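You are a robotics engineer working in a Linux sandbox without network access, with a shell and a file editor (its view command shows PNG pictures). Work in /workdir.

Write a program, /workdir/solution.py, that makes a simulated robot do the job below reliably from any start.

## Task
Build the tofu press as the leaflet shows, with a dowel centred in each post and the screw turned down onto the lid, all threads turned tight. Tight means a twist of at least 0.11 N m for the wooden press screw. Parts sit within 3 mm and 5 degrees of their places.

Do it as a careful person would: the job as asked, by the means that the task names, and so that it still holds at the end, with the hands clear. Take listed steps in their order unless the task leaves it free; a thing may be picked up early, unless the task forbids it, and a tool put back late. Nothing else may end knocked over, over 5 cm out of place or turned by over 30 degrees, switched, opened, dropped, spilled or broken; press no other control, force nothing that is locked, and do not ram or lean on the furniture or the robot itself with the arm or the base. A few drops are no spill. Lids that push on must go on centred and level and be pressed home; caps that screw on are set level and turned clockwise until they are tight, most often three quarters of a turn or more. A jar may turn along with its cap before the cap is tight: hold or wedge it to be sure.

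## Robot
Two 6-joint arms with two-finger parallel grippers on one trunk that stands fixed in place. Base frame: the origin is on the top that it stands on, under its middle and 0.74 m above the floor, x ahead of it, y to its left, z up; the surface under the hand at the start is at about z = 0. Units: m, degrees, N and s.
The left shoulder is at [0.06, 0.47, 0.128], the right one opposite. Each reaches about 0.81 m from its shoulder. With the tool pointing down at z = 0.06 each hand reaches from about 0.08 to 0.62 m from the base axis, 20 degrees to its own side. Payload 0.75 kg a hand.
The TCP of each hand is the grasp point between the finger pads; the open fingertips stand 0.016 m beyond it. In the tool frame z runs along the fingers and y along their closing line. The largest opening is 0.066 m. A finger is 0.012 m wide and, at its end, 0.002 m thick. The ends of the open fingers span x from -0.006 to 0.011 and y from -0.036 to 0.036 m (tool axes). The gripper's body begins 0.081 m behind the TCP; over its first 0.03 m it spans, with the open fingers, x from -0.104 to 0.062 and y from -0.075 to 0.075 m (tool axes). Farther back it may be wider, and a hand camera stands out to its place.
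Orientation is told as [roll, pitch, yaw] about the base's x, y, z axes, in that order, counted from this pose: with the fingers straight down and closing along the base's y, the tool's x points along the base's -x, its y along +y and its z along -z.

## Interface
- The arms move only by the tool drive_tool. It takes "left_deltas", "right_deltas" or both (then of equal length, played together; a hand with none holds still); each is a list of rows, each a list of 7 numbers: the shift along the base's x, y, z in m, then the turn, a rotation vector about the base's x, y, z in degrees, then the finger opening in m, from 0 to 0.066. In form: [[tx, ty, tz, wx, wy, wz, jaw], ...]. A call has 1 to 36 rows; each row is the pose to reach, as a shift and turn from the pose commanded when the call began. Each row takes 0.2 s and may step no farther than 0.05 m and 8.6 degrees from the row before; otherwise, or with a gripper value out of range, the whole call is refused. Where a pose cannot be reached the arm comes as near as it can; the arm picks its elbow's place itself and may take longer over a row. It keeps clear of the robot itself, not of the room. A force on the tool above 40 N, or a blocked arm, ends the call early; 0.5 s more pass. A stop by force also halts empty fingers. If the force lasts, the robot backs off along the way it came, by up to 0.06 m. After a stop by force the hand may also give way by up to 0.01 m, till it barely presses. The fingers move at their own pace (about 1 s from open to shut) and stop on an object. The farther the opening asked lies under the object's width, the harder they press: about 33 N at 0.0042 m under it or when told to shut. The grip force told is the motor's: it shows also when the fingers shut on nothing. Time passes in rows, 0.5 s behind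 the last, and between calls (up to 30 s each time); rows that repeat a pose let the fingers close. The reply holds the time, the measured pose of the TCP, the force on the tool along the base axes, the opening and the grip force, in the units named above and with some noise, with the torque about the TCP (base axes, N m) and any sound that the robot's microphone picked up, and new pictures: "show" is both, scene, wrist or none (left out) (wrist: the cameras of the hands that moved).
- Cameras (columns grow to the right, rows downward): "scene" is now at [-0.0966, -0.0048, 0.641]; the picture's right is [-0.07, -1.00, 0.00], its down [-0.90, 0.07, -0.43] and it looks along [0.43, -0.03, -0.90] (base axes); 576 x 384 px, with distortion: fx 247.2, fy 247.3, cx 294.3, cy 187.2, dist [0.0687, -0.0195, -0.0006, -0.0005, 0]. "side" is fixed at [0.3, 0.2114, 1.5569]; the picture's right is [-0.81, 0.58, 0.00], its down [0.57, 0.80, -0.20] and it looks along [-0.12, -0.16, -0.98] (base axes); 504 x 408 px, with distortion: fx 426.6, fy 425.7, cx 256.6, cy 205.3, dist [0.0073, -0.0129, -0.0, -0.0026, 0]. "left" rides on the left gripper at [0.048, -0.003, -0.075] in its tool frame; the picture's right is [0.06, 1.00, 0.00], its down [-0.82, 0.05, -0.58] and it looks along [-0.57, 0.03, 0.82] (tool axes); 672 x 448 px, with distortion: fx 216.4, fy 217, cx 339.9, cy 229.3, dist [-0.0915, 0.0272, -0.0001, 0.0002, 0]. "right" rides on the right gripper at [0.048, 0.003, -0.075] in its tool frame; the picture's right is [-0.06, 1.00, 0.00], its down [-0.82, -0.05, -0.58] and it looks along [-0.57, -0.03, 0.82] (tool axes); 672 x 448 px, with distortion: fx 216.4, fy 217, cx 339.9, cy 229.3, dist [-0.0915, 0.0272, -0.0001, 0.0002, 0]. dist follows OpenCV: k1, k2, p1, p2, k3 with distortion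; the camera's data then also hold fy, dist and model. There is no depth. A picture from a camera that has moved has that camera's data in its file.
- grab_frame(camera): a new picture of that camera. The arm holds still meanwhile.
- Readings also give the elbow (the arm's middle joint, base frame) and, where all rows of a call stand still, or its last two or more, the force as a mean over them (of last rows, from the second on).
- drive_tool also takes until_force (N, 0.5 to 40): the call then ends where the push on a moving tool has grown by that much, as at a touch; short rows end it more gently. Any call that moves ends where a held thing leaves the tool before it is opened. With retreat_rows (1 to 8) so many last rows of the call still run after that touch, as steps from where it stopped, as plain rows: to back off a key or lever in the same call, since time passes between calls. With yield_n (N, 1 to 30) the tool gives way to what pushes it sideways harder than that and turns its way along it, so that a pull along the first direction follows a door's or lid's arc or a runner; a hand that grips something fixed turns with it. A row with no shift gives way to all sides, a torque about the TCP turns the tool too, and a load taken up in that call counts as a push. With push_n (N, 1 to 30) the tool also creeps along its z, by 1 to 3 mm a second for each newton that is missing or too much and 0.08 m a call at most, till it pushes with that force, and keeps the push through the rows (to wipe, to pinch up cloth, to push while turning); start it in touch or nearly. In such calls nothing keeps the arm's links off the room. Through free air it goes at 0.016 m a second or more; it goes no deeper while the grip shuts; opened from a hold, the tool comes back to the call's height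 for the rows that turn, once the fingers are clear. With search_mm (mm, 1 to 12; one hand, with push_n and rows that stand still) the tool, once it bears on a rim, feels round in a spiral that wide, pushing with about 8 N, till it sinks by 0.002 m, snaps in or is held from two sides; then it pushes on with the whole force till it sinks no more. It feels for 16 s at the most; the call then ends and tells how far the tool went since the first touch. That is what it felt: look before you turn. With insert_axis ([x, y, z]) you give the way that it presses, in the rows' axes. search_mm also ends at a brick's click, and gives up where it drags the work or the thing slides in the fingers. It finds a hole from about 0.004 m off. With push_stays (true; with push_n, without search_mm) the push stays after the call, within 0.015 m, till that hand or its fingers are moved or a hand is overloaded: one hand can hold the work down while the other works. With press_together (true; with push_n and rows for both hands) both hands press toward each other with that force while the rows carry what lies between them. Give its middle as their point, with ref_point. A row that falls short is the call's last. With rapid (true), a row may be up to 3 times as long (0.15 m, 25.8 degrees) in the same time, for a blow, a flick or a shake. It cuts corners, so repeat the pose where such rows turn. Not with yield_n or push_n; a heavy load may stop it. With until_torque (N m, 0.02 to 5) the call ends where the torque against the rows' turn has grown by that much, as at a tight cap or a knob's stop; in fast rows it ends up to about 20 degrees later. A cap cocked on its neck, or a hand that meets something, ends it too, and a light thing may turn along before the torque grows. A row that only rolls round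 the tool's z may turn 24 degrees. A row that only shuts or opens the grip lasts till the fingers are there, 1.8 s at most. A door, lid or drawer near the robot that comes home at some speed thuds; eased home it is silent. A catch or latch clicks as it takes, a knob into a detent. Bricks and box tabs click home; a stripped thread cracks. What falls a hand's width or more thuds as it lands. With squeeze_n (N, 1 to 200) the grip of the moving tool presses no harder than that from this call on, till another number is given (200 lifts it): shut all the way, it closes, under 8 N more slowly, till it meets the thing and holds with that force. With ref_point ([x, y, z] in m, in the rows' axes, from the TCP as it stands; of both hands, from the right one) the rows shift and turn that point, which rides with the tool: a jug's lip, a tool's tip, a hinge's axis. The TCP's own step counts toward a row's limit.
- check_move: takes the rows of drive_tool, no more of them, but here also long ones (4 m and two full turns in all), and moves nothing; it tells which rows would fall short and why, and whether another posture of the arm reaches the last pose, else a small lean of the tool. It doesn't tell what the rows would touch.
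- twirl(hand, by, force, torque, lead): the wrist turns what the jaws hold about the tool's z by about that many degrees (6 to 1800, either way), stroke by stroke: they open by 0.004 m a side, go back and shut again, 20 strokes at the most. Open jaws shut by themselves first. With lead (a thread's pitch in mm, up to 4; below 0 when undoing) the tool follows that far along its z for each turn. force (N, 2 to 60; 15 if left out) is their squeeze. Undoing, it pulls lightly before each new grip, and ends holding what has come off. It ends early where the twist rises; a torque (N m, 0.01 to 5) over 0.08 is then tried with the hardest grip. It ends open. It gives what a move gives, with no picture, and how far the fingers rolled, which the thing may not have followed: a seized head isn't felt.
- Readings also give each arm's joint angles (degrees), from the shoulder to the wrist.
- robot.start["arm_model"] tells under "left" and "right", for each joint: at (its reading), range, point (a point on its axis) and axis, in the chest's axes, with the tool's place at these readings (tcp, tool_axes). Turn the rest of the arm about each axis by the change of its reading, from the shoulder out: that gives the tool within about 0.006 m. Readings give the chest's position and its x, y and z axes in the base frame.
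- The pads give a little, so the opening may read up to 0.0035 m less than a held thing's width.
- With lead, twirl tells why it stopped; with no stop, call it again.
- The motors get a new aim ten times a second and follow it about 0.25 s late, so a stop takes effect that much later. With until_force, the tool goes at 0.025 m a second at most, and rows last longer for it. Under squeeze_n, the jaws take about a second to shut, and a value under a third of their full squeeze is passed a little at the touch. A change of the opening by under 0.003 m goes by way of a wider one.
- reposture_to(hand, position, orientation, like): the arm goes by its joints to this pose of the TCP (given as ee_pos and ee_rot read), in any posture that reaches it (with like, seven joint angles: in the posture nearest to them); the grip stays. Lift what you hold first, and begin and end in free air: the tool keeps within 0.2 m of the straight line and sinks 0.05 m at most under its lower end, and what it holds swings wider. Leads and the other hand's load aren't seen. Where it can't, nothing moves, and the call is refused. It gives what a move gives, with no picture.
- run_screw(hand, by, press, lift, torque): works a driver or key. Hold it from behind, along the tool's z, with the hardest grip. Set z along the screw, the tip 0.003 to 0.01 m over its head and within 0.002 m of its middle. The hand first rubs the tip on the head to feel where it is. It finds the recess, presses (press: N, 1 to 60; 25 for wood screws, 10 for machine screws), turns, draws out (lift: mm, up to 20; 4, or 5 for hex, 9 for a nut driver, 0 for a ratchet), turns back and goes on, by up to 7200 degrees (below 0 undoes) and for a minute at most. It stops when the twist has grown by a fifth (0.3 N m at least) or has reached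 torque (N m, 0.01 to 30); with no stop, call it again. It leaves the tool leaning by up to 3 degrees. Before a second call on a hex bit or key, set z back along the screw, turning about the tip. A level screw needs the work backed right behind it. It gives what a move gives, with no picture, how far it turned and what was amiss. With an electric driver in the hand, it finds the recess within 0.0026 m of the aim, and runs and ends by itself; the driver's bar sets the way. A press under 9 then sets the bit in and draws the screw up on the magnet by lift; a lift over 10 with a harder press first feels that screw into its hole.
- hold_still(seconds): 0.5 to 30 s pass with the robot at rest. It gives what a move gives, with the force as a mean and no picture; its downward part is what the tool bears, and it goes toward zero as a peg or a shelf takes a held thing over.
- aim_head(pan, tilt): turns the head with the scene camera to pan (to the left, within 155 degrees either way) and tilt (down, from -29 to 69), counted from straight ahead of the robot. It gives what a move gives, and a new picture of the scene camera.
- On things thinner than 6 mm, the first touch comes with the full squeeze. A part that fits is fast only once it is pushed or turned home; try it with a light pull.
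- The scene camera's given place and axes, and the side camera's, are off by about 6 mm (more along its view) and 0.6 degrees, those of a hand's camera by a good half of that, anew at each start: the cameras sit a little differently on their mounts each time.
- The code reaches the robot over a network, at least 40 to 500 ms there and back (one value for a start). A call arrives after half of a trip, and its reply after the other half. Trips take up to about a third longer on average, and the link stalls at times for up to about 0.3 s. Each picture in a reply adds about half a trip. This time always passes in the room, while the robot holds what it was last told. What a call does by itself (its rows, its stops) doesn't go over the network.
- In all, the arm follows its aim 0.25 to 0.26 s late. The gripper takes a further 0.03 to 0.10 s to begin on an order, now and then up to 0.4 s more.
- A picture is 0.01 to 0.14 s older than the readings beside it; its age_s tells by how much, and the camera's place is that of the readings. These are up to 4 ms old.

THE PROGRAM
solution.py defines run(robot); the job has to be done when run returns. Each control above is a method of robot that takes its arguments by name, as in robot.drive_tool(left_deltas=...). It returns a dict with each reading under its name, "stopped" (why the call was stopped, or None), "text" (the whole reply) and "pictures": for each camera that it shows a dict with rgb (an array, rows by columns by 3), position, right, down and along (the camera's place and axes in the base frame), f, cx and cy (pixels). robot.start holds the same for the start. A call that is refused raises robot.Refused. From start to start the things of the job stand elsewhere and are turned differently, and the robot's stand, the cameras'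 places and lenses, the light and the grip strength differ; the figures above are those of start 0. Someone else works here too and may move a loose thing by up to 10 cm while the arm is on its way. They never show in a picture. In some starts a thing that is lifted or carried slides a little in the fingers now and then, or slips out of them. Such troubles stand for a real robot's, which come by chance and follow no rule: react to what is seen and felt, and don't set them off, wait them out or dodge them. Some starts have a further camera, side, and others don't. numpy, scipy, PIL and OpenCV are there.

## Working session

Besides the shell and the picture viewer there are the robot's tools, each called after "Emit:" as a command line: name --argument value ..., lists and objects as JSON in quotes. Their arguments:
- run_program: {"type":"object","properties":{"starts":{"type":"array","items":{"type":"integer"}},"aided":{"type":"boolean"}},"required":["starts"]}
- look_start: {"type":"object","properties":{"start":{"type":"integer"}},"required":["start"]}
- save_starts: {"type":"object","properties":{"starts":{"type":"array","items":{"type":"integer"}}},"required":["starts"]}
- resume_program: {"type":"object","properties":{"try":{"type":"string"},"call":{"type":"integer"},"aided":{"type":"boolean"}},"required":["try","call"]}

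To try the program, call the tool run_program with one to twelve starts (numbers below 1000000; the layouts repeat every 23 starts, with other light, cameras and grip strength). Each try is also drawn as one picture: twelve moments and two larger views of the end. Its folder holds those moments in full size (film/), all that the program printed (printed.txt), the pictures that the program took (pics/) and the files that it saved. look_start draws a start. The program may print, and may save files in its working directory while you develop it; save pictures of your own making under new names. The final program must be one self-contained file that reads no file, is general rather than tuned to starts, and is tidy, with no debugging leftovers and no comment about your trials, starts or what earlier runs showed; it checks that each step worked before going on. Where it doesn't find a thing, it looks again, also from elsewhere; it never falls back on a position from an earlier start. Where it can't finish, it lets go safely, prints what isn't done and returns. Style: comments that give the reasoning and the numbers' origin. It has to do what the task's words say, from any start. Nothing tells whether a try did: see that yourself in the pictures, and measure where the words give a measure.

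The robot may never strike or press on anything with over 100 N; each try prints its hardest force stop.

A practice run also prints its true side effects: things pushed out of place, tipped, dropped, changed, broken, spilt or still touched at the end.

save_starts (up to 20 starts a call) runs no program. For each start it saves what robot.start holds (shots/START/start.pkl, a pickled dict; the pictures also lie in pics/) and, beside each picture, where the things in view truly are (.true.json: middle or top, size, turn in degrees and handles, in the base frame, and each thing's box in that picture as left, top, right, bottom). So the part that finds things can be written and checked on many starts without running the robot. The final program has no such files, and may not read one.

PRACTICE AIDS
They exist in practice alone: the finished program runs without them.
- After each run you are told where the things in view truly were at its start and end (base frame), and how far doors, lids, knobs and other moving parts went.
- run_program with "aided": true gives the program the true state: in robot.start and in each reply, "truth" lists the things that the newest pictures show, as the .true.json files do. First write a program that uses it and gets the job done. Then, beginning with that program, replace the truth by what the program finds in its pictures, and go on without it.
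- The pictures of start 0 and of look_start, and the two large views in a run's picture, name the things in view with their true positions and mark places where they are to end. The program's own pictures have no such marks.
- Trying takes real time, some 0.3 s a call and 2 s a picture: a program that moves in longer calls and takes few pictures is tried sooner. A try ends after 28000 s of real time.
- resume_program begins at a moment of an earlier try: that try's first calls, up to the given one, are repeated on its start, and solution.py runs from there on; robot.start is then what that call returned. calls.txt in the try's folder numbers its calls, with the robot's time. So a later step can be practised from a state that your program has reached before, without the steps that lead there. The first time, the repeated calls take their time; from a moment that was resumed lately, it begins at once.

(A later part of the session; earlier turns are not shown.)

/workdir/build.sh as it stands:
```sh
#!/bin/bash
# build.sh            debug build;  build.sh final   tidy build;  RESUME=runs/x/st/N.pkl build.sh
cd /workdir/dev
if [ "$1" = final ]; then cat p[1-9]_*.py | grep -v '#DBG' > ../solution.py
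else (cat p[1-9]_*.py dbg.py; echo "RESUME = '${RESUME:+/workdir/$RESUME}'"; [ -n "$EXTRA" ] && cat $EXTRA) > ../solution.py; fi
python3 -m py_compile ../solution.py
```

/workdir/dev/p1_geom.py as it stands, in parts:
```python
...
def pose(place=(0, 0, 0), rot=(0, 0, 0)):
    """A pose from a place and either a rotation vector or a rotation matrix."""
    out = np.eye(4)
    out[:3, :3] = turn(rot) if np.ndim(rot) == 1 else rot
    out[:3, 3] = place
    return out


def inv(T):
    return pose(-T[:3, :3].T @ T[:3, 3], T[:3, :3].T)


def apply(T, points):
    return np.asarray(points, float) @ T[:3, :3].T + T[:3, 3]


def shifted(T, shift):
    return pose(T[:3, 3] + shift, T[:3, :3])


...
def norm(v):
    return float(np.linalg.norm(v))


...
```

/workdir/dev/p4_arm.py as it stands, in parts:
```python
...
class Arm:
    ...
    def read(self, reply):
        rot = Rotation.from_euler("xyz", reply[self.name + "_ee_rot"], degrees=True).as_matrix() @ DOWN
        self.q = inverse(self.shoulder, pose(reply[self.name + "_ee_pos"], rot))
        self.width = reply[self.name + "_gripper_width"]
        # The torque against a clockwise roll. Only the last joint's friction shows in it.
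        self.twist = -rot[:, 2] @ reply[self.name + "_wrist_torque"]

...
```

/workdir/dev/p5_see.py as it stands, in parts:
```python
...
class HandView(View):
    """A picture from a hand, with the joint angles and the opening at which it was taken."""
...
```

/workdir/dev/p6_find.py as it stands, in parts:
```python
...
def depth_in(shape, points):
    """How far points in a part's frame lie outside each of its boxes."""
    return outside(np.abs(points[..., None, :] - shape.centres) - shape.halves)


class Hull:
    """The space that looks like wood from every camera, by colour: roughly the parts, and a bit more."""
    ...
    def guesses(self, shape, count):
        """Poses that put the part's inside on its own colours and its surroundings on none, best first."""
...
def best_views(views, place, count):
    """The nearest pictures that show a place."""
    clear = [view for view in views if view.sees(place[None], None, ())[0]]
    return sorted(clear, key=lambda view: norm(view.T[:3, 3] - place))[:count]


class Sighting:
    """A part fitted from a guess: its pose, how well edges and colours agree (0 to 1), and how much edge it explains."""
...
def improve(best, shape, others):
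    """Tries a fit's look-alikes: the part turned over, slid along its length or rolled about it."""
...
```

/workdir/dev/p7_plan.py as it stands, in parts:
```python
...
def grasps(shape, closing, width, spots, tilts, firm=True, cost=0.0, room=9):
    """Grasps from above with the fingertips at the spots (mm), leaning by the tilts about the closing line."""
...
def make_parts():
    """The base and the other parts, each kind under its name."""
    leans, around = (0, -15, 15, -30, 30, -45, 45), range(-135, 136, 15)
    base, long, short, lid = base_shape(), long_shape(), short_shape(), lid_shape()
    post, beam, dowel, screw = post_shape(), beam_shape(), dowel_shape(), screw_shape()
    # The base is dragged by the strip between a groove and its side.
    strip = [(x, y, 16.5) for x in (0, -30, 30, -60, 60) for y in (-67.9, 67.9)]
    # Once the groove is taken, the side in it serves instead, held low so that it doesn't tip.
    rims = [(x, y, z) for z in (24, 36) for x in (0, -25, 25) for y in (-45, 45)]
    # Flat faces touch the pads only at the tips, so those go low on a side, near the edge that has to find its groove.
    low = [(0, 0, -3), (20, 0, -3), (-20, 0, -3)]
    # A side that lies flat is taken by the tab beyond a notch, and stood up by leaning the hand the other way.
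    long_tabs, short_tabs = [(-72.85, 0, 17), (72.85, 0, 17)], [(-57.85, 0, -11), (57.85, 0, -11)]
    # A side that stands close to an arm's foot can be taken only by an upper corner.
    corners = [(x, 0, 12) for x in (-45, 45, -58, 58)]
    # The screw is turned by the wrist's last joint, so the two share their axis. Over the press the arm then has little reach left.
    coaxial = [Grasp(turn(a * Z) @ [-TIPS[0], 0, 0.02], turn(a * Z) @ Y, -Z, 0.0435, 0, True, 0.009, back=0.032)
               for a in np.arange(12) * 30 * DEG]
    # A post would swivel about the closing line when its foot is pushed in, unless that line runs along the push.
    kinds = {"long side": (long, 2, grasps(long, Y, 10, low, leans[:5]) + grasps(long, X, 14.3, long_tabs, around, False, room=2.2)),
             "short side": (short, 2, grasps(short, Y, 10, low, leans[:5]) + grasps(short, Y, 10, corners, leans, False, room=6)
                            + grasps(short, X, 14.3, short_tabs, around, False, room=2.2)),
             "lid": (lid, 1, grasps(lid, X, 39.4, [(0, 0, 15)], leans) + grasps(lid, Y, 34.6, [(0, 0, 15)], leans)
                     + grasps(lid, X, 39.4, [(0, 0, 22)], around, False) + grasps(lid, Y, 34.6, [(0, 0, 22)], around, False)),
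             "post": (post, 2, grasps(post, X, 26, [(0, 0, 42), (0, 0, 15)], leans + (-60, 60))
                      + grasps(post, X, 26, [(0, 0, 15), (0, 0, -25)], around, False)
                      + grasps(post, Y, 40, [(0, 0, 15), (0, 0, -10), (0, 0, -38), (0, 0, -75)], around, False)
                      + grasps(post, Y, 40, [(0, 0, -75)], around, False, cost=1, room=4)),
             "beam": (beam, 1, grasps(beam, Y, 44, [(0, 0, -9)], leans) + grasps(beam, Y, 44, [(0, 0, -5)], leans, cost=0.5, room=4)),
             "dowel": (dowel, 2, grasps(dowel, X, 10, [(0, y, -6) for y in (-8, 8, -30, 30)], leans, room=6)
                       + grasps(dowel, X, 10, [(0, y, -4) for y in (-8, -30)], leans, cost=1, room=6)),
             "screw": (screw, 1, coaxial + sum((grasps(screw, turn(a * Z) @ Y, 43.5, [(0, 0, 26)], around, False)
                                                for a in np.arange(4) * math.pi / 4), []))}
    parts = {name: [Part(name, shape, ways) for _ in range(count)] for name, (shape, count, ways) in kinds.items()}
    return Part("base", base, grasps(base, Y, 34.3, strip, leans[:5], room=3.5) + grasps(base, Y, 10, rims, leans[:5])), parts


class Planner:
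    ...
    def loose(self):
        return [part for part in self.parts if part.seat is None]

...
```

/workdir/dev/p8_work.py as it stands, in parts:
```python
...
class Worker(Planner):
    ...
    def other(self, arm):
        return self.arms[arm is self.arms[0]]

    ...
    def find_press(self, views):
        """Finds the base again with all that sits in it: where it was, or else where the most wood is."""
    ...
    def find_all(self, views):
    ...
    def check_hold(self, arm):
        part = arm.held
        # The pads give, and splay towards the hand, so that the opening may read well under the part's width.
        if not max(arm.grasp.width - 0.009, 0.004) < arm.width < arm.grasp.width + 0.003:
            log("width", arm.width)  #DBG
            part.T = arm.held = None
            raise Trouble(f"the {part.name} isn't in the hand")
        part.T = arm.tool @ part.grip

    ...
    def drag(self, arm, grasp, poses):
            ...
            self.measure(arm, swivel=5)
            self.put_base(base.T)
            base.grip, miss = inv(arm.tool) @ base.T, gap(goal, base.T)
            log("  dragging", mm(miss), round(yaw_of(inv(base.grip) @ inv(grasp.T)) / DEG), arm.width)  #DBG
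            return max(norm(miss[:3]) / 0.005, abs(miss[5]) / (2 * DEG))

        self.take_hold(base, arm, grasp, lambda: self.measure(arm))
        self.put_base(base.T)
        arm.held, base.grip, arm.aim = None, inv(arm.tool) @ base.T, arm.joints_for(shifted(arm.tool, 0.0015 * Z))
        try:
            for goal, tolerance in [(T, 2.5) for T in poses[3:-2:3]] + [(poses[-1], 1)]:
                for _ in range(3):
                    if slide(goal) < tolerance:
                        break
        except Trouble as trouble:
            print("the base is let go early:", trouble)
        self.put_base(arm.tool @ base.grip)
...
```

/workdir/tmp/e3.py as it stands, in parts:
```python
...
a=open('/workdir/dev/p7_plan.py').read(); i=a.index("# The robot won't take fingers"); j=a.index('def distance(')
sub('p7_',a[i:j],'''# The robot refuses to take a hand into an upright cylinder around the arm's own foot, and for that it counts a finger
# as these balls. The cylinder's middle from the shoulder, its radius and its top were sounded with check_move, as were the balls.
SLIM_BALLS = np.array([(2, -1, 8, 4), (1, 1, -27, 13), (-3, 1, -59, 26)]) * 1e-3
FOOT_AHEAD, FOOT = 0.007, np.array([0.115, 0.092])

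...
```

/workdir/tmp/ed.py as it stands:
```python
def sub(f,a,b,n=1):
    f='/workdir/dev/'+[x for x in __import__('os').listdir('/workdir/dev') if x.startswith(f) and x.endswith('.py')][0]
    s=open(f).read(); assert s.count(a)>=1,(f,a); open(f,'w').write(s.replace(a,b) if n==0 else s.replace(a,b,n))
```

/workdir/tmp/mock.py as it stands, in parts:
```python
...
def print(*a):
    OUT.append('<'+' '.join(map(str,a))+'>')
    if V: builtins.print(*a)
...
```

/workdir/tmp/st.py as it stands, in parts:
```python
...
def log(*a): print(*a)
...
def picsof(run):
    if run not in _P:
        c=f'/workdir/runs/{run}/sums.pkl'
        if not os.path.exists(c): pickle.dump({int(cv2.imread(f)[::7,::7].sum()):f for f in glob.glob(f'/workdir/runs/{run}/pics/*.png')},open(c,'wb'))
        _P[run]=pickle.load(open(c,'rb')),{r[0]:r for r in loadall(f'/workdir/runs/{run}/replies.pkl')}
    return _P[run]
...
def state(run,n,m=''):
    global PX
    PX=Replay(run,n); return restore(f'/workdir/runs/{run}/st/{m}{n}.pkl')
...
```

```bash
cd /workdir; sed -n 1,202p dev/p6_find.py | sed -n '20,75p;135,202p'; sed -n 218,264p dev/p6_find.py; cat tmp/s1.py | head -30
```

```text
MATERIALS = hue_table()


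def materials(view):
    """Each pixel's material. What is dark and not wood is the robot or deep shade, and tells nothing."""
    if not hasattr(view, "materials"):
        hue, light = chroma(view.rgb)
        index = np.clip((hue - view.arm.white + 1) * 100, 0, 199).astype(int)
        view.materials = MATERIALS[index[..., 0], index[..., 1]]
        dark = light < np.percentile(light[~view.hidden], 90) - 1.0
        view.materials[view.hidden | dark & (view.materials > BLUE)] = UNKNOWN
    return view.materials


def behind_sheet(leaflet, eye, points):
    """Which points the leaflet's sheet hides from the eye."""
    to_sheet = inv(leaflet.T @ pose(0.0065 * Z, -60 * DEG * Y))
    eye, points = apply(to_sheet, eye), apply(to_sheet, points)
    meet = eye + (points - eye) * (eye[2] / (eye[2] - points[:, 2:] + 1e-9))
    return (eye[2] * points[:, 2] < 0) & (np.abs(meet[:, 0] - 0.145) < 0.156) & (np.abs(meet[:, 1]) < 0.215)


def votes(views, points, give_up=np.inf, leaflet=None):
    """For each point, how much of the evidence is for each material; near cameras count for more.

    A point with more than `give_up` of evidence against wood isn't looked at any further.
    """
    tally = np.zeros((len(points), UNKNOWN + 1), np.float32)
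    index = np.arange(len(points))
    for view in views:
        pixels, seen = view.project(points[index])
        if leaflet:
            seen &= ~behind_sheet(leaflet, view.T[:3, 3], points[index])
        weight = np.minimum(1, 0.35 ** 2 / ((points[index[seen]] - view.T[:3, 3]) ** 2).sum(1)) ** 1.5
        tally[index[seen], view.at(materials(view), pixels[seen])] += weight
        index = index[tally[index, BLUE:UNKNOWN].sum(1) < give_up]
    return tally[:, :UNKNOWN]


def best_rectangle(evidence, grid, halves, yaws, rim=0.02):
    """Where on a map a rectangle has the most evidence inside it and the least on a rim around it."""
    cell = grid[1, 0, 0] - grid[0, 0, 0]
    reach = math.ceil((math.hypot(*halves) + rim) / cell)
    u, v = np.mgrid[-reach:reach + 1, -reach:reach + 1] * cell

    def match(yaw):
        c, s = math.cos(yaw), math.sin(yaw)
        beyond = np.maximum(np.abs(c * u + s * v) - halves[0], np.abs(c * v - s * u) - halves[1])
        kernel = (2 * np.clip(0.5 - beyond / cell, 0, 1) - (beyond < rim)).astype(np.float32)
        score = cv2.filter2D(evidence.astype(np.float32), -1, kernel, borderType=cv2.BORDER_CONSTANT) / np.abs(kernel).sum()
        return score.max(), yaw, score.argmax()

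    rough = max(map(match, yaws))[1]
    score, yaw, index = max(map(match, rough + np.arange(-4, 5) * DEG))
    return score, pose(grid.reshape(-1, 3)[index], yaw * Z)

            tally = votes(views, grid.reshape(-1, 3), 1.2, leaflet)
            total = tally.sum(1, keepdims=True)
            wood = tally[:, :BLUE].sum(1, keepdims=True) / (total + 0.08)
            layer = np.clip((wood - 0.55) / 0.3, 0, 1) * np.minimum(tally[:, :BLUE] / (0.5 * total + 1e-6), 1)
            layers.append(layer.reshape(*grid.shape[:2], BLUE))
        self.field, self.views = np.stack(layers, 2), views
        self.cells = tuple(np.argwhere(self.field.max(-1) > 0).T)
        self.points, self.wood = self.low + np.transpose(self.cells) * self.CELL, self.field[self.cells]
        self.fresh = np.array([view.sees(self.points, None, ()) for view in views])
        self.seen = self.fresh.sum(0)
        for body in taken:
            self.clear(body)

    def clear(self, body):
        """Takes away a known body, and most of the space that looks like wood only because the body is behind it."""
        self.wood[depth_in(body.shape, apply(inv(body.T), self.points)).min(-1) < 0.005] = 0
        for view, fresh in zip(self.views, self.fresh):
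            index, eye = np.flatnonzero(fresh & self.wood.any(1)), view.T[:3, 3]
            fresh[index] = ~blocked(eye, eye + 3 * (self.points[index] - eye), body, 0.003)
        self.field[self.cells] = self.wood * np.clip(self.fresh.sum(0) / (0.35 * self.seen + 1e-6), 0.1, 1)[:, None]

    def guesses(self, shape, count):
        """Poses that put the part's inside on its own colours and its surroundings on none, best first."""
        chance = np.random.default_rng(0)
        size = shape.size
        cloud = chance.uniform(-size - 0.012, size + 0.012, (20000, 3))
        depth = depth_in(shape, cloud)
        inner = np.flatnonzero(depth.min(1) < 0)[:70]
        outer = np.flatnonzero((depth.min(1) > 0.006) & (depth.min(1) < 0.012))[:90]
        points, colours = cloud[np.r_[inner, outer]], shape.colours[depth[np.r_[inner, outer]].argmin(1)]
        weights = np.r_[np.full(len(inner), 1 / len(inner)), np.full(len(outer), -0.6 / len(outer))].astype(np.float32)
        soft = ndimage.gaussian_filter(self.field, (0.5, 0.5, 0.5, 0))
        strides = np.array(soft.strides[:3]) // soft.itemsize

        def score(places, rots):
            """Several places on the grid with one turn, or as many places as turns."""
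            cells = (places - self.low) / self.CELL
            whole = np.rint(cells).astype(int)
            rest = (cells - whole)[..., None, :] if rots.ndim == 3 else 0
            steps = np.rint(points @ np.swapaxes(rots, -1, -2) / self.CELL + rest).astype(int) @ strides + colours
            reach = (np.abs(rots[..., 2, :]) * size).sum(-1)
            sunk = np.minimum(places[..., 2] - reach + 0.004, 0)
            return soft.take((whole @ strides)[..., None] + steps, mode="clip") @ weights + 20 * sunk

        index = np.argwhere(ndimage.maximum_filter(self.field[..., np.unique(shape.colours)].max(-1), 2) > 0.5)
        places = self.low + self.CELL * index[(index % 2 == 0).all(1)]
        if not len(places):
            return []
        seeds = []
        for tip in shape.stances:
            rots = [turn(yaw * Z) @ turn(tip) for yaw in np.arange(0, 180, 12) * DEG]
            scores = np.array([score(places, rot) for rot in rots])
            for _ in range(count):
                r, p = np.unravel_index(scores.argmax(), scores.shape)
                seeds.append(pose(places[p], rots[r]))
                scores[:, np.linalg.norm(places - places[p], axis=1) < 0.04] = -1
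        found = []
        for T in seeds:
            for scale in (1.5, 1.2, 1, 0.7, 0.7, 0.5, 0.3):
                twists = chance.normal(size=(150, 6)) * spread(5, 6) * scale
                scores = score(T[:3, 3] + twists[:, :3], Rotation.from_rotvec(twists[:, 3:]).as_matrix() @ T[:3, :3])
                T = nudged(T, twists[np.argsort(-scores)[:12]].mean(0))
            found.append((scores.max(), T))
        # Upright is by far the likeliest stance, so its guesses are always kept.
        rest = sorted(found[count:], key=lambda pair: -pair[0])[:2 * count]
        return [T for value, T in found[:count] + rest if value > 0.1]


    return sorted(clear, key=lambda view: norm(view.T[:3, 3] - place))[:count]


class Sighting:
    """A part fitted from a guess: its pose, how well edges and colours agree (0 to 1), and how much edge it explains."""

    def __init__(self, views, shape, guess, others, deviations=spread(10, 8), reaches=(8, 4, 2)):
        body = Body(guess, shape)
        near = [other for other in others if norm(other.T[:3, 3] - guess[:3, 3]) < 0.3]
        fit = Fit(views, [body], [Tie(body, None, guess, deviations)], near, reaches)
        count = fit.support(body)[1]
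        self.T, self.views = body.T, views
        self.quality = fit.quality(body) * colour_share(views, body, near) if count else 0.0
        if apply(body.T, shape.points)[:, 2].min() < -0.006:
            self.quality = 0
        # A part upside down shows much the same edges, but is far less likely.
        count *= 1 + 0.3 * (body.T[2, 2] > 0.9)
        self.merit = (self.quality - 0.45) * count if self.quality > 0.45 else self.quality - 0.45


def improve(best, shape, others):
    """Tries a fit's look-alikes: the part turned over, slid along its length or rolled about it."""
    chance, length = np.random.default_rng(0), np.eye(3)[shape.size.argmax()]
    turns = [math.pi * X, math.pi * Y] + [math.pi / 2 * Z] * int(shape.size[2] > 0.6 * shape.size.max())
    for _ in range(5):
        # A turned part keeps its bulk in place, which isn't the middle of its box.
        starts = [best.T @ pose(shape.bulk, rot) @ pose(-shape.bulk) for rot in turns]
        if best.quality < 0.75:
            starts += [best.T @ pose(k * 0.012 * length) for k in (-2, -1, 1, 2)]
            starts += [best.T @ pose(rot=k * 25 * DEG * length) for k in (-1, 1)]
            starts += [nudged(best.T, chance.normal(size=6) * spread(6, 8)) for _ in range(3)]
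        rival = max((Sighting(best.views, shape, T, others) for T in starts), key=lambda sighting: sighting.merit)
        if rival.merit < best.merit + 0.05 * abs(best.merit):
            break
        best = rival
    return best


def best_sighting(views, shape, guesses, others):
    """The best fit that the guesses lead to, or None."""
    first = [Sighting(best_views(views, T[:3, 3], 6), shape, T, others) for T in guesses]
    found = []
    for sighting in sorted(first, key=lambda sighting: -sighting.quality)[:6]:
        found.append(improve(sighting, shape, others))
        if found[-1].quality > 0.62:
            break
    return max(found, key=lambda sighting: sighting.quality, default=None)
from st import *
import re
def log(*a):
    if a[0] in ('survey again','found') or V and a[0]=='again': print('   ',*[str(x)[:90] for x in a])
V=int(os.environ.get('V',0))
import st; st.log=log
for run in sys.argv[1:]:
    L=open(f'/workdir/runs/{run}/log.txt').read().splitlines(); S,R=picsof(run)
    first=int(next(l for l in L if 'MARK move' in l).split()[0]); J0,_,_=state(run,first)
    surveys=[int(l.split()[0]) for l in L if ' survey [' in l][1:]
    for n in surveys[:int(os.environ.get('N',3))]+surveys[int(os.environ.get('N',3)):][-1:]:
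        m=max(int(l.split()[0]) for l in L if 'MARK' in l and int(l.split()[0])<n-30); J,_,_=state(run,m); J.surveys=1
        for a,b in zip(J.arms,J0.arms):
            a.offsets,a.sag=b.offsets,b.sag; a.held=None
        ks=[k for k in range(n-46,n+1) if k in R and R[k][1]=='grab_frame'][-20:]; views=[]
        for k in ks:
            o=R[k][3]; (c,p),=o['pictures'].items(); a=J.arms[c=='right']; a.read(R[max(j for j in range(k) if j in R and 'left_ee_rot' in R[j][3])][3]); views.append(HandView(a,{**p,'rgb':cv2.imread(S[p['rgb']])[...,::-1]}))
        tr=[t for k in ks for t in R[k][3]['truth'] if 'base' in t['name']][-1]
        print(run,n,len(J.fitted()),'true',tr['centre'],tr['yaw'],'believed',J.base.T[:2,3]*1e3); t=time.time()
        if os.environ.get('OFF'): J.base.T=nudged(J.base.T,np.array([.05,-.04,0,0,0,.4]))
        try:
            J.find_press(views); t1=time.time()
            if V: J.find_all(views)
        except Trouble as e: print(e)
        print('    cpu',round(time.time()-t))
```

```bash
cd /workdir; sed -n 124,135p dev/p6_find.py; cat > tmp/s2.py <<'E'
from st import *
def survey_at(run,n):
    """state and views of the survey that ended at call n"""
    L=open(f'/workdir/runs/{run}/log.txt').read().splitlines(); S,R=picsof(run)
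    marks=[int(l.split()[0]) for l in L if 'MARK' in l]; J,_,_=state(run,min(m for m in marks if m>=n))
    ks=[k for k in range(max(n-50,1),n+1) if k in R and R[k][1]=='grab_frame'][-20:]; views=[]
    for k in ks:
        o=R[k][3]; (c,p),=o['pictures'].items(); a=J.arms[c=='right']; a.held=None; a.read(R[max(j for j in range(k) if j in R and 'left_ee_rot' in R[j][3])][3]); views.append(HandView(a,{**p,'rgb':cv2.imread(S[p['rgb']])[...,::-1]}))
    B=J.base.T; J.find_press(views)
    tr={}
    for k in ks:
        for t in R[k][3].get('truth') or []: tr[(t['name'],tuple(np.round(t['centre'],2)))]=t
    return J,views,list(tr.values())
if __name__=='__main__':
    import st; st.log=lambda *a:None
    for n in (46,455):
        J,views,tr=survey_at('029_start55',n); P=np.array([0.621,-0.197,0.016]); p=J.kinds['post'][1]; p.T=None
        known=[J.base,J.leaflet]+[q for q in J.parts if q.T is not None]
        hull=Hull(views,(0,-0.64,0.002),(0.72,0.64,0.2),known+J.fixtures[:1],J.leaflet)
        w=hull.field[hull.cells].max(1); near=np.linalg.norm(hull.points-P,axis=1)<0.09
        print(n,'near wood',w[near].sum().round(),hull.field[hull.cells][near].sum(0).round(),'all',w.sum().round(),'post cells',round(.026*.04*.15/hull.CELL**3))
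        for T in hull.guesses(p.shape,3):
            s=Sighting(best_views(views,T[:3,3],6),p.shape,T,known); print('  ',(T[:3,3]*1e3).round(),T[:3,2].round(1),round(s.quality,2))
        top=np.hstack([hull.field.max(-1).max(2)[::-1,::-1]]); cv2.imwrite(f'h{n}.png',cv2.resize((top*255).astype(np.uint8),None,fx=3,fy=3,interpolation=0))
    cv2.imwrite('a.png',np.hstack([cv2.imread('h46.png'),cv2.imread('h455.png')]))
E
cd tmp; timeout 300 python3 s2.py 2>&1 | tail -24 | cut -c1-160
```

```text
class Hull:
    """The space that looks like wood from every camera, by colour: roughly the parts, and a bit more."""

    CELL = 0.005

    def __init__(self, views, low, high, taken, leaflet):
        self.low = np.array(low)
        layers = []
        for z in np.arange(low[2], high[2], self.CELL):
            grid = table_grid((low[0], high[0]), (low[1], high[1]), z, self.CELL)
            tally = votes(views, grid.reshape(-1, 3), 1.2, leaflet)
46 near wood 1448.0 [1448.    0.    0.    2.] all 17832.0 post cells 1248
   [274. 124. 105.] [-0.1 -0.1  1. ] 0.22
   [232. 147. 101.] [ 0.1 -0.2  1. ] 0.21
   [309. 137.  87.] [-0.2 -0.   1. ] 0.24
   [ 589. -211.   23.] [-1.  -0.3  0.1] 0
   [ 583. -215.   16.] [ 1.   0.2 -0. ] 0.19
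   [275. 133.  70.] [ 1.  -0.  -0.1] 0.23
   [ 586. -212.   24.] [ 1.   0.2 -0. ] 0.21
   [271. 139.  69.] [-1.   0.1  0.1] 0.29
   [280. 139.  73.] [ 1.  -0.2 -0.1] 0.29
455 near wood 1262.0 [1262.    0.    0.    2.] all 16452.0 post cells 1248
   [228.  91.  83.] [0.1 0.  1. ] 0.12
   [313.  91. 124.] [-0.   0.1  1. ] 0.11
   [327.  85.  88.] [-0.2  0.   1. ] 0.12
   [ 569. -217.   21.] [-1.  -0.2  0. ] 0
   [242.  88.  88.] [-1.  -0.   0.2] 0.24
   [243.  88.  88.] [-1.   0.   0.2] 0.23
   [ 601. -208.   23.] [-0.9 -0.4  0. ] 0
   [260.  87.  87.] [-1.   0.   0.2] 0.17
   [239.  88.  88.] [-1.   0.   0.1] 0.25
```

View /workdir/tmp/a.png

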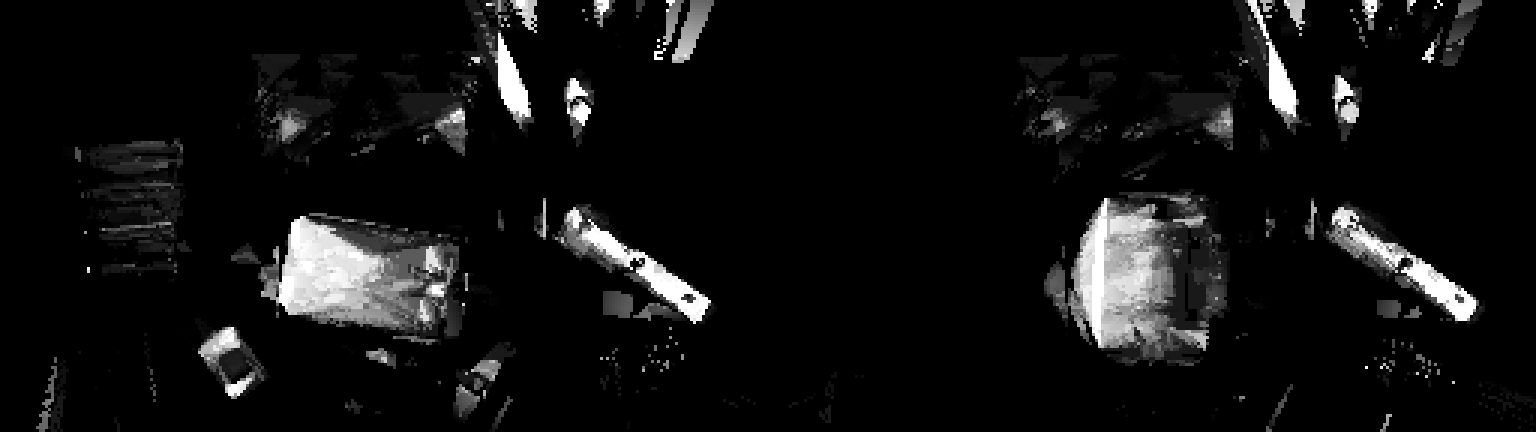

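```bash
cd /workdir/tmp; python3 - <<'E'
from ed import sub
sub('p6_', '''        if apply(body.T, shape.points)[:, 2].min() < -0.006:
            self.quality = 0
''', '''        # No part reaches into the table, or far into another one.
        core = apply(body.T, shape.bulk + 0.8 * (shape.skin - shape.bulk))
        shares = [(depth_in(other.shape, apply(inv(other.T), core)).min(-1) < 0).mean() for other in near]
        if apply(body.T, shape.points)[:, 2].min() < -0.006 or sum(shares) > 0.25:
            self.quality = 0
''')
sub('p6_', '''    """The best fit that the guesses lead to, or None."""
    first = [Sighting(best_views(views, T[:3, 3], 6), shape, T, others) for T in guesses]
    found = []
    for sighting in sorted(first, key=lambda sighting: -sighting.quality)[:6]:
        found.append(improve(sighting, shape, others))
        if found[-1].quality > 0.62:
            break
    return max(found, key=lambda sighting: sighting.quality, default=None)
''', '''    """The best fit that the guesses lead to, or None.

    A half-hidden part is guessed off along its length, and too high. If need be, the guesses are slid and lowered.
    """
    length, found = np.eye(3)[shape.size.argmax()], []
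    lowered = [shifted(T, -min(apply(T, shape.points)[:, 2].min(), 0.008) * Z) for T in guesses]
    for starts in (guesses, [T @ pose(slide * length) for T in lowered for slide in (-0.04, -0.02, 0, 0.02, 0.04)]):
        first = [Sighting(best_views(views, T[:3, 3], 6), shape, T, others) for T in starts]
        for sighting in sorted(first, key=lambda sighting: -sighting.quality)[:6]:
            found.append(improve(sighting, shape, others))
            if found[-1].quality > 0.62:
                return found[-1]
    return max(found, key=lambda sighting: sighting.quality, default=None)
''')
sub('p8_', '''            part.T = arm.held = None
''', '''            part.T, arm.held = part.T if part is self.base else None, None
''')
sub('p8_', "shifted(arm.tool, 0.0015 * Z)", "shifted(arm.tool, 0.0005 * Z)")
sub('p7_', "strip = [(x, y, 16.5)", "strip = [(x, y, 16)")
sub('p7_', '''             "dowel": (dowel, 2, grasps(dowel, X, 10, [(0, y, -6) for y in (-8, 8, -30, 30)], leans, room=6)
                       + grasps(dowel, X, 10, [(0, y, -4) for y in (-8, -30)], leans, cost=1, room=6)),
''', '''             "dowel": (dowel, 2, grasps(dowel, X, 10, [(0, -4, -6), (0, -4, -4)], leans[:3], room=6)
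                       + grasps(dowel, X, 10, [(0, 0, -6), (0, 0, -4)], leans[1:5], cost=0.3, room=6)
                       + grasps(dowel, X, 10, [(0, y, -5) for y in (-30, 30, -8, 8)], leans, cost=2, room=6)),
''')
sub('p7_', '''    # A post would swivel about''', '''    # A dowel's cradles stand 18 to 27 mm from its middle, so it is taken between them; its ends serve once it is in a post.
    # A post would swivel about''')
E
grep -n -B1 -A16 "def finish" ../dev/p1_geom.py; cd ..; ./build.sh; cd tmp; cat > s3.py <<'E'
from s2 import *
import st
def lg(*a):
    if a[0]=='found': OUT.append((a[1],a[2]))
st.log=lg
for x in sys.argv[1:]:
    run,n,*only=x.split(':'); OUT=[]; J,views,tr=survey_at(run,int(n)); t=time.time()
    for p in J.loose():
        if not only or p.name==only[0]: p.T=None
    J.find_all(views); s=''
    for name,f in OUT:
        e=min([norm(f[1]-np.array(t['centre'])*1e3) for t in tr if name.split()[-1]==t['name'].split()[-1] and name.split()[0] in t['name']],default=999) if f else 999
        s+=f' {name[:2]} {f[0] if f else 0:.2f}'+(f'!{e:.0f}' if e>12 else '')
    print(x,s,'cpu',round(time.time()-t),flush=True)
E
(timeout 500 python3 s3.py 029_start55:46:post 029_start55:151:post 029_start55:455:post > m1.txt 2>&1 &); timeout 500 python3 s3.py 029_start55:499:post 029_start55:543:post 028_start32:46:post 2>&1 | tail -5 | cut -c1-200; sleep 10; tail -5 m1.txt | cut -c1-200
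```

```text
135-
136:    def finish(self, *stances):
137-        """Stances are the turns from upright, in degrees about x and y, in which the part can also lie."""
138-        self.stances = [np.array([*tip, 0]) * DEG for tip in ((0, 0),) + stances]
139-        rows = []
140-        for a, b, n1, n2, smooth in self.lines:
141-            count = max(1, round(norm(b - a) / self.SPACING))
142-            rows += [np.r_[(a + (b - a) * (k + 0.5) / count) * 1e-3, unit(b - a), n1, n2, smooth] for k in range(count)]
143-        rows = np.array(rows)
144-        self.points, self.tangents, self.normal_a, self.normal_b = (rows[:, k:k + 3] for k in (0, 3, 6, 9))
145-        self.smooth, self.size = rows[:, 12] > 0, np.abs(self.points).max(0)
146-        spans = np.array([s[:3] for s in self.solids], float) * 1e-3
147-        self.centres, self.halves = spans.mean(2), np.abs(spans[..., 1] - spans[..., 0]) / 2
148-        # Points on the edges and faces that stand for the part when it is carried past other things.
149-        faces = [centre + half * spot for centre, half in zip(self.centres, self.halves)
150-                 for spot in itertools.product(*(np.linspace(-1, 1, 2 + int(h / 0.008)) for h in np.minimum(half, 0.15)))
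151-                 if np.abs(spot).max() == 1]
152-        skin = np.vstack([self.points, faces])
029_start55:499:post  po 0.62 cpu 98
029_start55:543:post  po 0.86 cpu 22
028_start32:46:post  po 0.86 po 0.88 cpu 31
029_start55:46:post  po 0.88 po 0.84 cpu 62
029_start55:151:post  po 0.87 po 0.90 cpu 33
029_start55:455:post  po 0.62 cpu 66
```

```bash
cd /workdir; ls; cat build.sh; wc -l dev/*.py
```

```text
__pycache__
build.sh
dev
dev_bak_024
dev_bak_025
dev_bak_027
dev_bak_028
pics
runs
shots
solution.py
start0
tmp
#!/bin/bash
# build.sh            debug build;  build.sh final   tidy build;  RESUME=runs/x/st/N.pkl build.sh
cd /workdir/dev
if [ "$1" = final ]; then cat p[1-9]_*.py | grep -v '#DBG' > ../solution.py
else (cat p[1-9]_*.py dbg.py; echo "RESUME = '${RESUME:+/workdir/$RESUME}'"; [ -n "$EXTRA" ] && cat $EXTRA) > ../solution.py; fi
python3 -m py_compile ../solution.py
    96 dev/dbg.py
     1 dev/flag.py
    53 dev/k0.py
    29 dev/k1.py
   157 dev/p1_geom.py
   174 dev/p2_parts.py
   227 dev/p3_fit.py
   243 dev/p4_arm.py
   134 dev/p5_see.py
   272 dev/p6_find.py
   390 dev/p7_plan.py
   462 dev/p8_work.py
   438 dev/p9_job.py
    29 dev/sab.py
    89 dev/shapes_par.py
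    29 dev/x0.py
    53 dev/x1.py
    23 dev/x10.py
    39 dev/x11.py
    14 dev/x2.py
    16 dev/x3.py
    36 dev/x4.py
    36 dev/x5.py
    27 dev/x6.py
    14 dev/x7.py
    44 dev/x8.py
     3 dev/x9.py
  3128 total
ALWAYS pipe offline scripts through 2>&1 | tail -N (a recursion traceback once ate 25k tokens)
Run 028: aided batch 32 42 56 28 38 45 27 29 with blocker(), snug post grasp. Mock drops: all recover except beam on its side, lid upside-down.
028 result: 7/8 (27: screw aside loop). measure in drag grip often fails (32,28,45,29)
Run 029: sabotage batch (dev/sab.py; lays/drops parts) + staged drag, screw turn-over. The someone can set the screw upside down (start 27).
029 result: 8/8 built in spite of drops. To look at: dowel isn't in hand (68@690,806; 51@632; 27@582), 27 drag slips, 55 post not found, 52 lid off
```

```bash
cd /workdir/tmp; cat mock.py | head -150; cat s3.py; cat z1.py
```

```text
"""mock.py layout[:seed] ...  ideal robot, vision stubbed; seed>0 injects drops"""
exec(open('/workdir/tmp/x1.py').read().split("if __name__")[0].replace('Planner(Fake(startof(s)))','Builder(Mock(startof(s)))'))
import traceback, builtins
V=int(os.environ.get('V',0)); OUT=[]
def log(*a):
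    if V>1 or V and str(a[0])[0].isupper(): builtins.print(*a)
    if a[0] in('PLAN','ASIDE','REFIT'): OUT.append({'PLAN':'','ASIDE':'via-','REFIT':'re-'}[a[0]]+a[1][:2]+str(a[2])[0].upper()+(f'{a[3]:.1f}' if a[0]=='PLAN' else ''))
    if a[0]=='DRAGGED': OUT.append('drag')
def print(*a):
    OUT.append('<'+' '.join(map(str,a))+'>')
    if V: builtins.print(*a)
def mark(*a): pass
show=overdo=mark
def mm(t): return ''
truth=screw_truth=lambda *a:''
class Mock:
    class Refused(Exception): pass
    def __init__(s,start): s.start=start; s.t=0; s.q={}; s.cmd={}; s.w={'left':OPEN,'right':OPEN}; s.lost={}; s.drop=0; s.hits=set()
    def reply(s,stopped=None):
        o={'stopped':stopped,'text':''}
        for a in s.J.arms:
            T=forward(a.shoulder,s.q[a.name])[0]; o[a.name+'_ee_pos']=T[:3,3]; o[a.name+'_ee_rot']=Rotation.from_matrix(T[:3,:3]@DOWN).as_euler('xyz',degrees=True); o[a.name+'_gripper_width']=s.w[a.name]
            tw=0.05
            if a.held and a.held.name=='screw': tw+=max(0,0.154-(a.tool_at(s.q[a.name])@a.held.grip)[2,3])*300*(norm((a.held.T-s.J.base.T)[:2,3])<0.02)
            o[a.name+'_wrist_torque']=-tw*T[:3,2]
        return o
    def reposture_to(s,hand,position,orientation):
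        a=s.J.arms[hand=='right']; s.cmd[hand]=forward(a.shoulder,s.q[hand])[0]; return s.reply()
    def hold_still(s,seconds): s.t+=seconds; return s.reply()
    def drive_tool(s,until_torque=None,**k):
        (h,rows),=k.items(); h=h[:-7]; a=s.J.arms[h=='right']; rows=np.array(rows); T0=last=s.cmd[h]; qs=[]; assert 1<=len(rows)<=36 and 0<=rows[0,6]<=0.066
        for r in rows:
            T=nudged(T0,r[:6]*[1,1,1,DEG,DEG,DEG]); g=gap(T,last); assert norm(g[:3])<=0.05 and norm(g[3:])<=8.6*DEG,g; last=T
            c=inverse(a.shoulder,T); c=c+a.DROOP*moments(c); b=0.85*(a.LAG+[0,0.045*DEG,0,0,0,0]*np.abs(moments(c))); s.q[h]=np.clip(s.q[h],c-b,c+b); qs.append(s.q[h])
        s.cmd[h]=T; s.t+=0.2*len(rows)+0.8
        s.w[h]=rows[-1,6] or (a.grasp.width-0.001 if a.held or s.w[h]>0.001 else 0)
        near=[p for p in s.J.parts+[s.J.base] if s.J.tried in p.grasps and p.T is not None and norm((p.T-a.tool)[:3,3])<0.2]
        if s.J.tried in s.J.base.grasps: near=[s.J.base]+s.J.fitted()
        c=s.J.clearance(a,np.array(qs),s.w[h],near).min()
        f=off_foot(a,np.array(qs),s.w[h]).min()
        if f<0.012: s.foot=min(getattr(s,'foot',1),f)
        if c<-0.001: s.hits.add(f'{h[0]}:{OUT[-1] if OUT else ""}:{c*1e3:.0f}')
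        p=a.held
        if p and p is not s.J.base and not p.has_sat and p.place is None and s.rng.random()<s.drop:
            T=a.tool_at(s.q[h])@p.grip; tips=[t for t in p.shape.stances if p.name=='screw' or round(norm(t)/DEG)%90==0]; R=turn(tips[s.rng.integers(len(tips))])
            if p.name=='screw' and 1<norm(turn_of(R))<2: R=turn(80*DEG*X)
            keep,s.J.kept_free=s.J.kept_free,[]; s.lost[p]=min(itertools.islice(s.J.free_spots(p,R),150),key=lambda S:norm((S-T)[:2,3])); s.J.kept_free=keep
            s.w[h]=0; OUT.append(f'DROP-{p.name[:2]}{np.round(R[2]).astype(int).tolist()}'); s.cmd[h]=forward(a.shoulder,s.q[h])[0]; return s.reply('left the tool')
        return s.reply()
def survey(self):
    self.park(); self.robot.t+=100; self.surveys+=1
    for p,T in self.robot.lost.items(): p.T=T; p.level()
    self.robot.lost={}
def measure(self,arm,*w,unsure=(),swivel=0):
    if arm.held: self.check_hold(arm)
    for p in self.fitted(): p.T=self.base.T@p.seat
Worker.survey=survey; Worker.measure=measure; Worker.spot=lambda s,a,p:None; Worker.see_grip=lambda s,a:s.check_hold(a)
def inspect(self,part,arm,*w): self.measure(arm); part.level(); part.seat=inv(self.base.T)@part.T
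Worker.inspect=inspect
if not os.environ.get('WATCH'): Worker.watch=lambda *a:[]
import signal
def _to(*a): raise RuntimeError("TIMEOUT")
signal.signal(signal.SIGALRM,_to)
def mockrun(s,seed=0):
    signal.alarm(int(os.environ.get("TO",90)))
    global J
    OUT.clear(); t=time.time(); J=world(s); R=J.robot; R.J=J; R.rng=np.random.default_rng([s,seed]); R.drop=0.05*(seed>0); J.chance=np.random.default_rng(seed)
    for a in J.arms: R.q[a.name]=a.q; a.view=HandView(a,R.start['pictures'][a.name])
    try: J.build()
    except Exception: OUT.append("TIMEOUT" if "TIMEOUT" in traceback.format_exc() else traceback.format_exc()[-700:])
    builtins.print(f'{s}:{seed}',' '.join(OUT).replace('<The press is built and its screw is tight.>','OK').replace('<trouble: the left hand stopped: left the tool>','').replace('<trouble: the right hand stopped: left the tool>','')[:int(os.environ.get('W',420))],sorted(R.hits),'foot %.0f'%(R.foot*1e3) if hasattr(R,'foot') else '',f'{R.t:.0f}s cpu {time.time()-t:.0f}',flush=True)
if __name__=='__main__':
    for x in sys.argv[1:]: mockrun(*map(int,x.split(':')))
from s2 import *
import st
def lg(*a):
    if a[0]=='found': OUT.append((a[1],a[2]))
st.log=lg
for x in sys.argv[1:]:
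    run,n,*only=x.split(':'); OUT=[]; J,views,tr=survey_at(run,int(n)); t=time.time()
    for p in J.loose():
        if not only or p.name==only[0]: p.T=None
    J.find_all(views); s=''
    for name,f in OUT:
        e=min([norm(f[1]-np.array(t['centre'])*1e3) for t in tr if name.split()[-1]==t['name'].split()[-1] and name.split()[0] in t['name']],default=999) if f else 999
        s+=f' {name[:2]} {f[0] if f else 0:.2f}'+(f'!{e:.0f}' if e>12 else '')
    print(x,s,'cpu',round(time.time()-t),flush=True)
exec(open('/workdir/tmp/st.py').read())
import re
for s in sys.argv[1:]:
    run=s; R=loadall(f'/workdir/runs/{run}/replies.pkl'); L=open(f'/workdir/runs/{run}/log.txt').read().splitlines()
    marks=[int(l.split()[0]) for l in L if 'PLAN screw' in l][:1]+[R[-1][0]]
    seen={}
    out=[]
    for n,name,kw,o in R:
        if o.get('truth'):
            names={t['name'] for t in o['truth']}
            for t in o['truth']:
                k=(t['name'], round(t['centre'][0]/0.1) if 'dowel' in t['name'] or 'post' in t['name'] else 0)
                seen[k]=t
        if n in marks:
            b=[t for k,t in seen.items() if 'base' in k[0]][0]; B=pose(b['centre'],b['yaw']*DEG*Z)
            if B[0,0]<0: B=B@pose(rot=Z*math.pi)
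            rel=[(k[0].split()[-1],apply(inv(B),t['centre'])*1e3) for k,t in seen.items() if any(w in k[0] for w in('dowel','post','beam'))]
            print(run,n,' '.join(f'{a}{np.round(p,1).tolist()}' for a,p in sorted(rel,key=lambda x:(np.round(x[1][0]/50),x[0])) if abs(p[1])<20 and abs(p[0])<130))
print(R[-1][3].keys()); 
for r in R[::-1]:
    if r[3].get('truth'): print(r[3]['truth'][:2]); break
```

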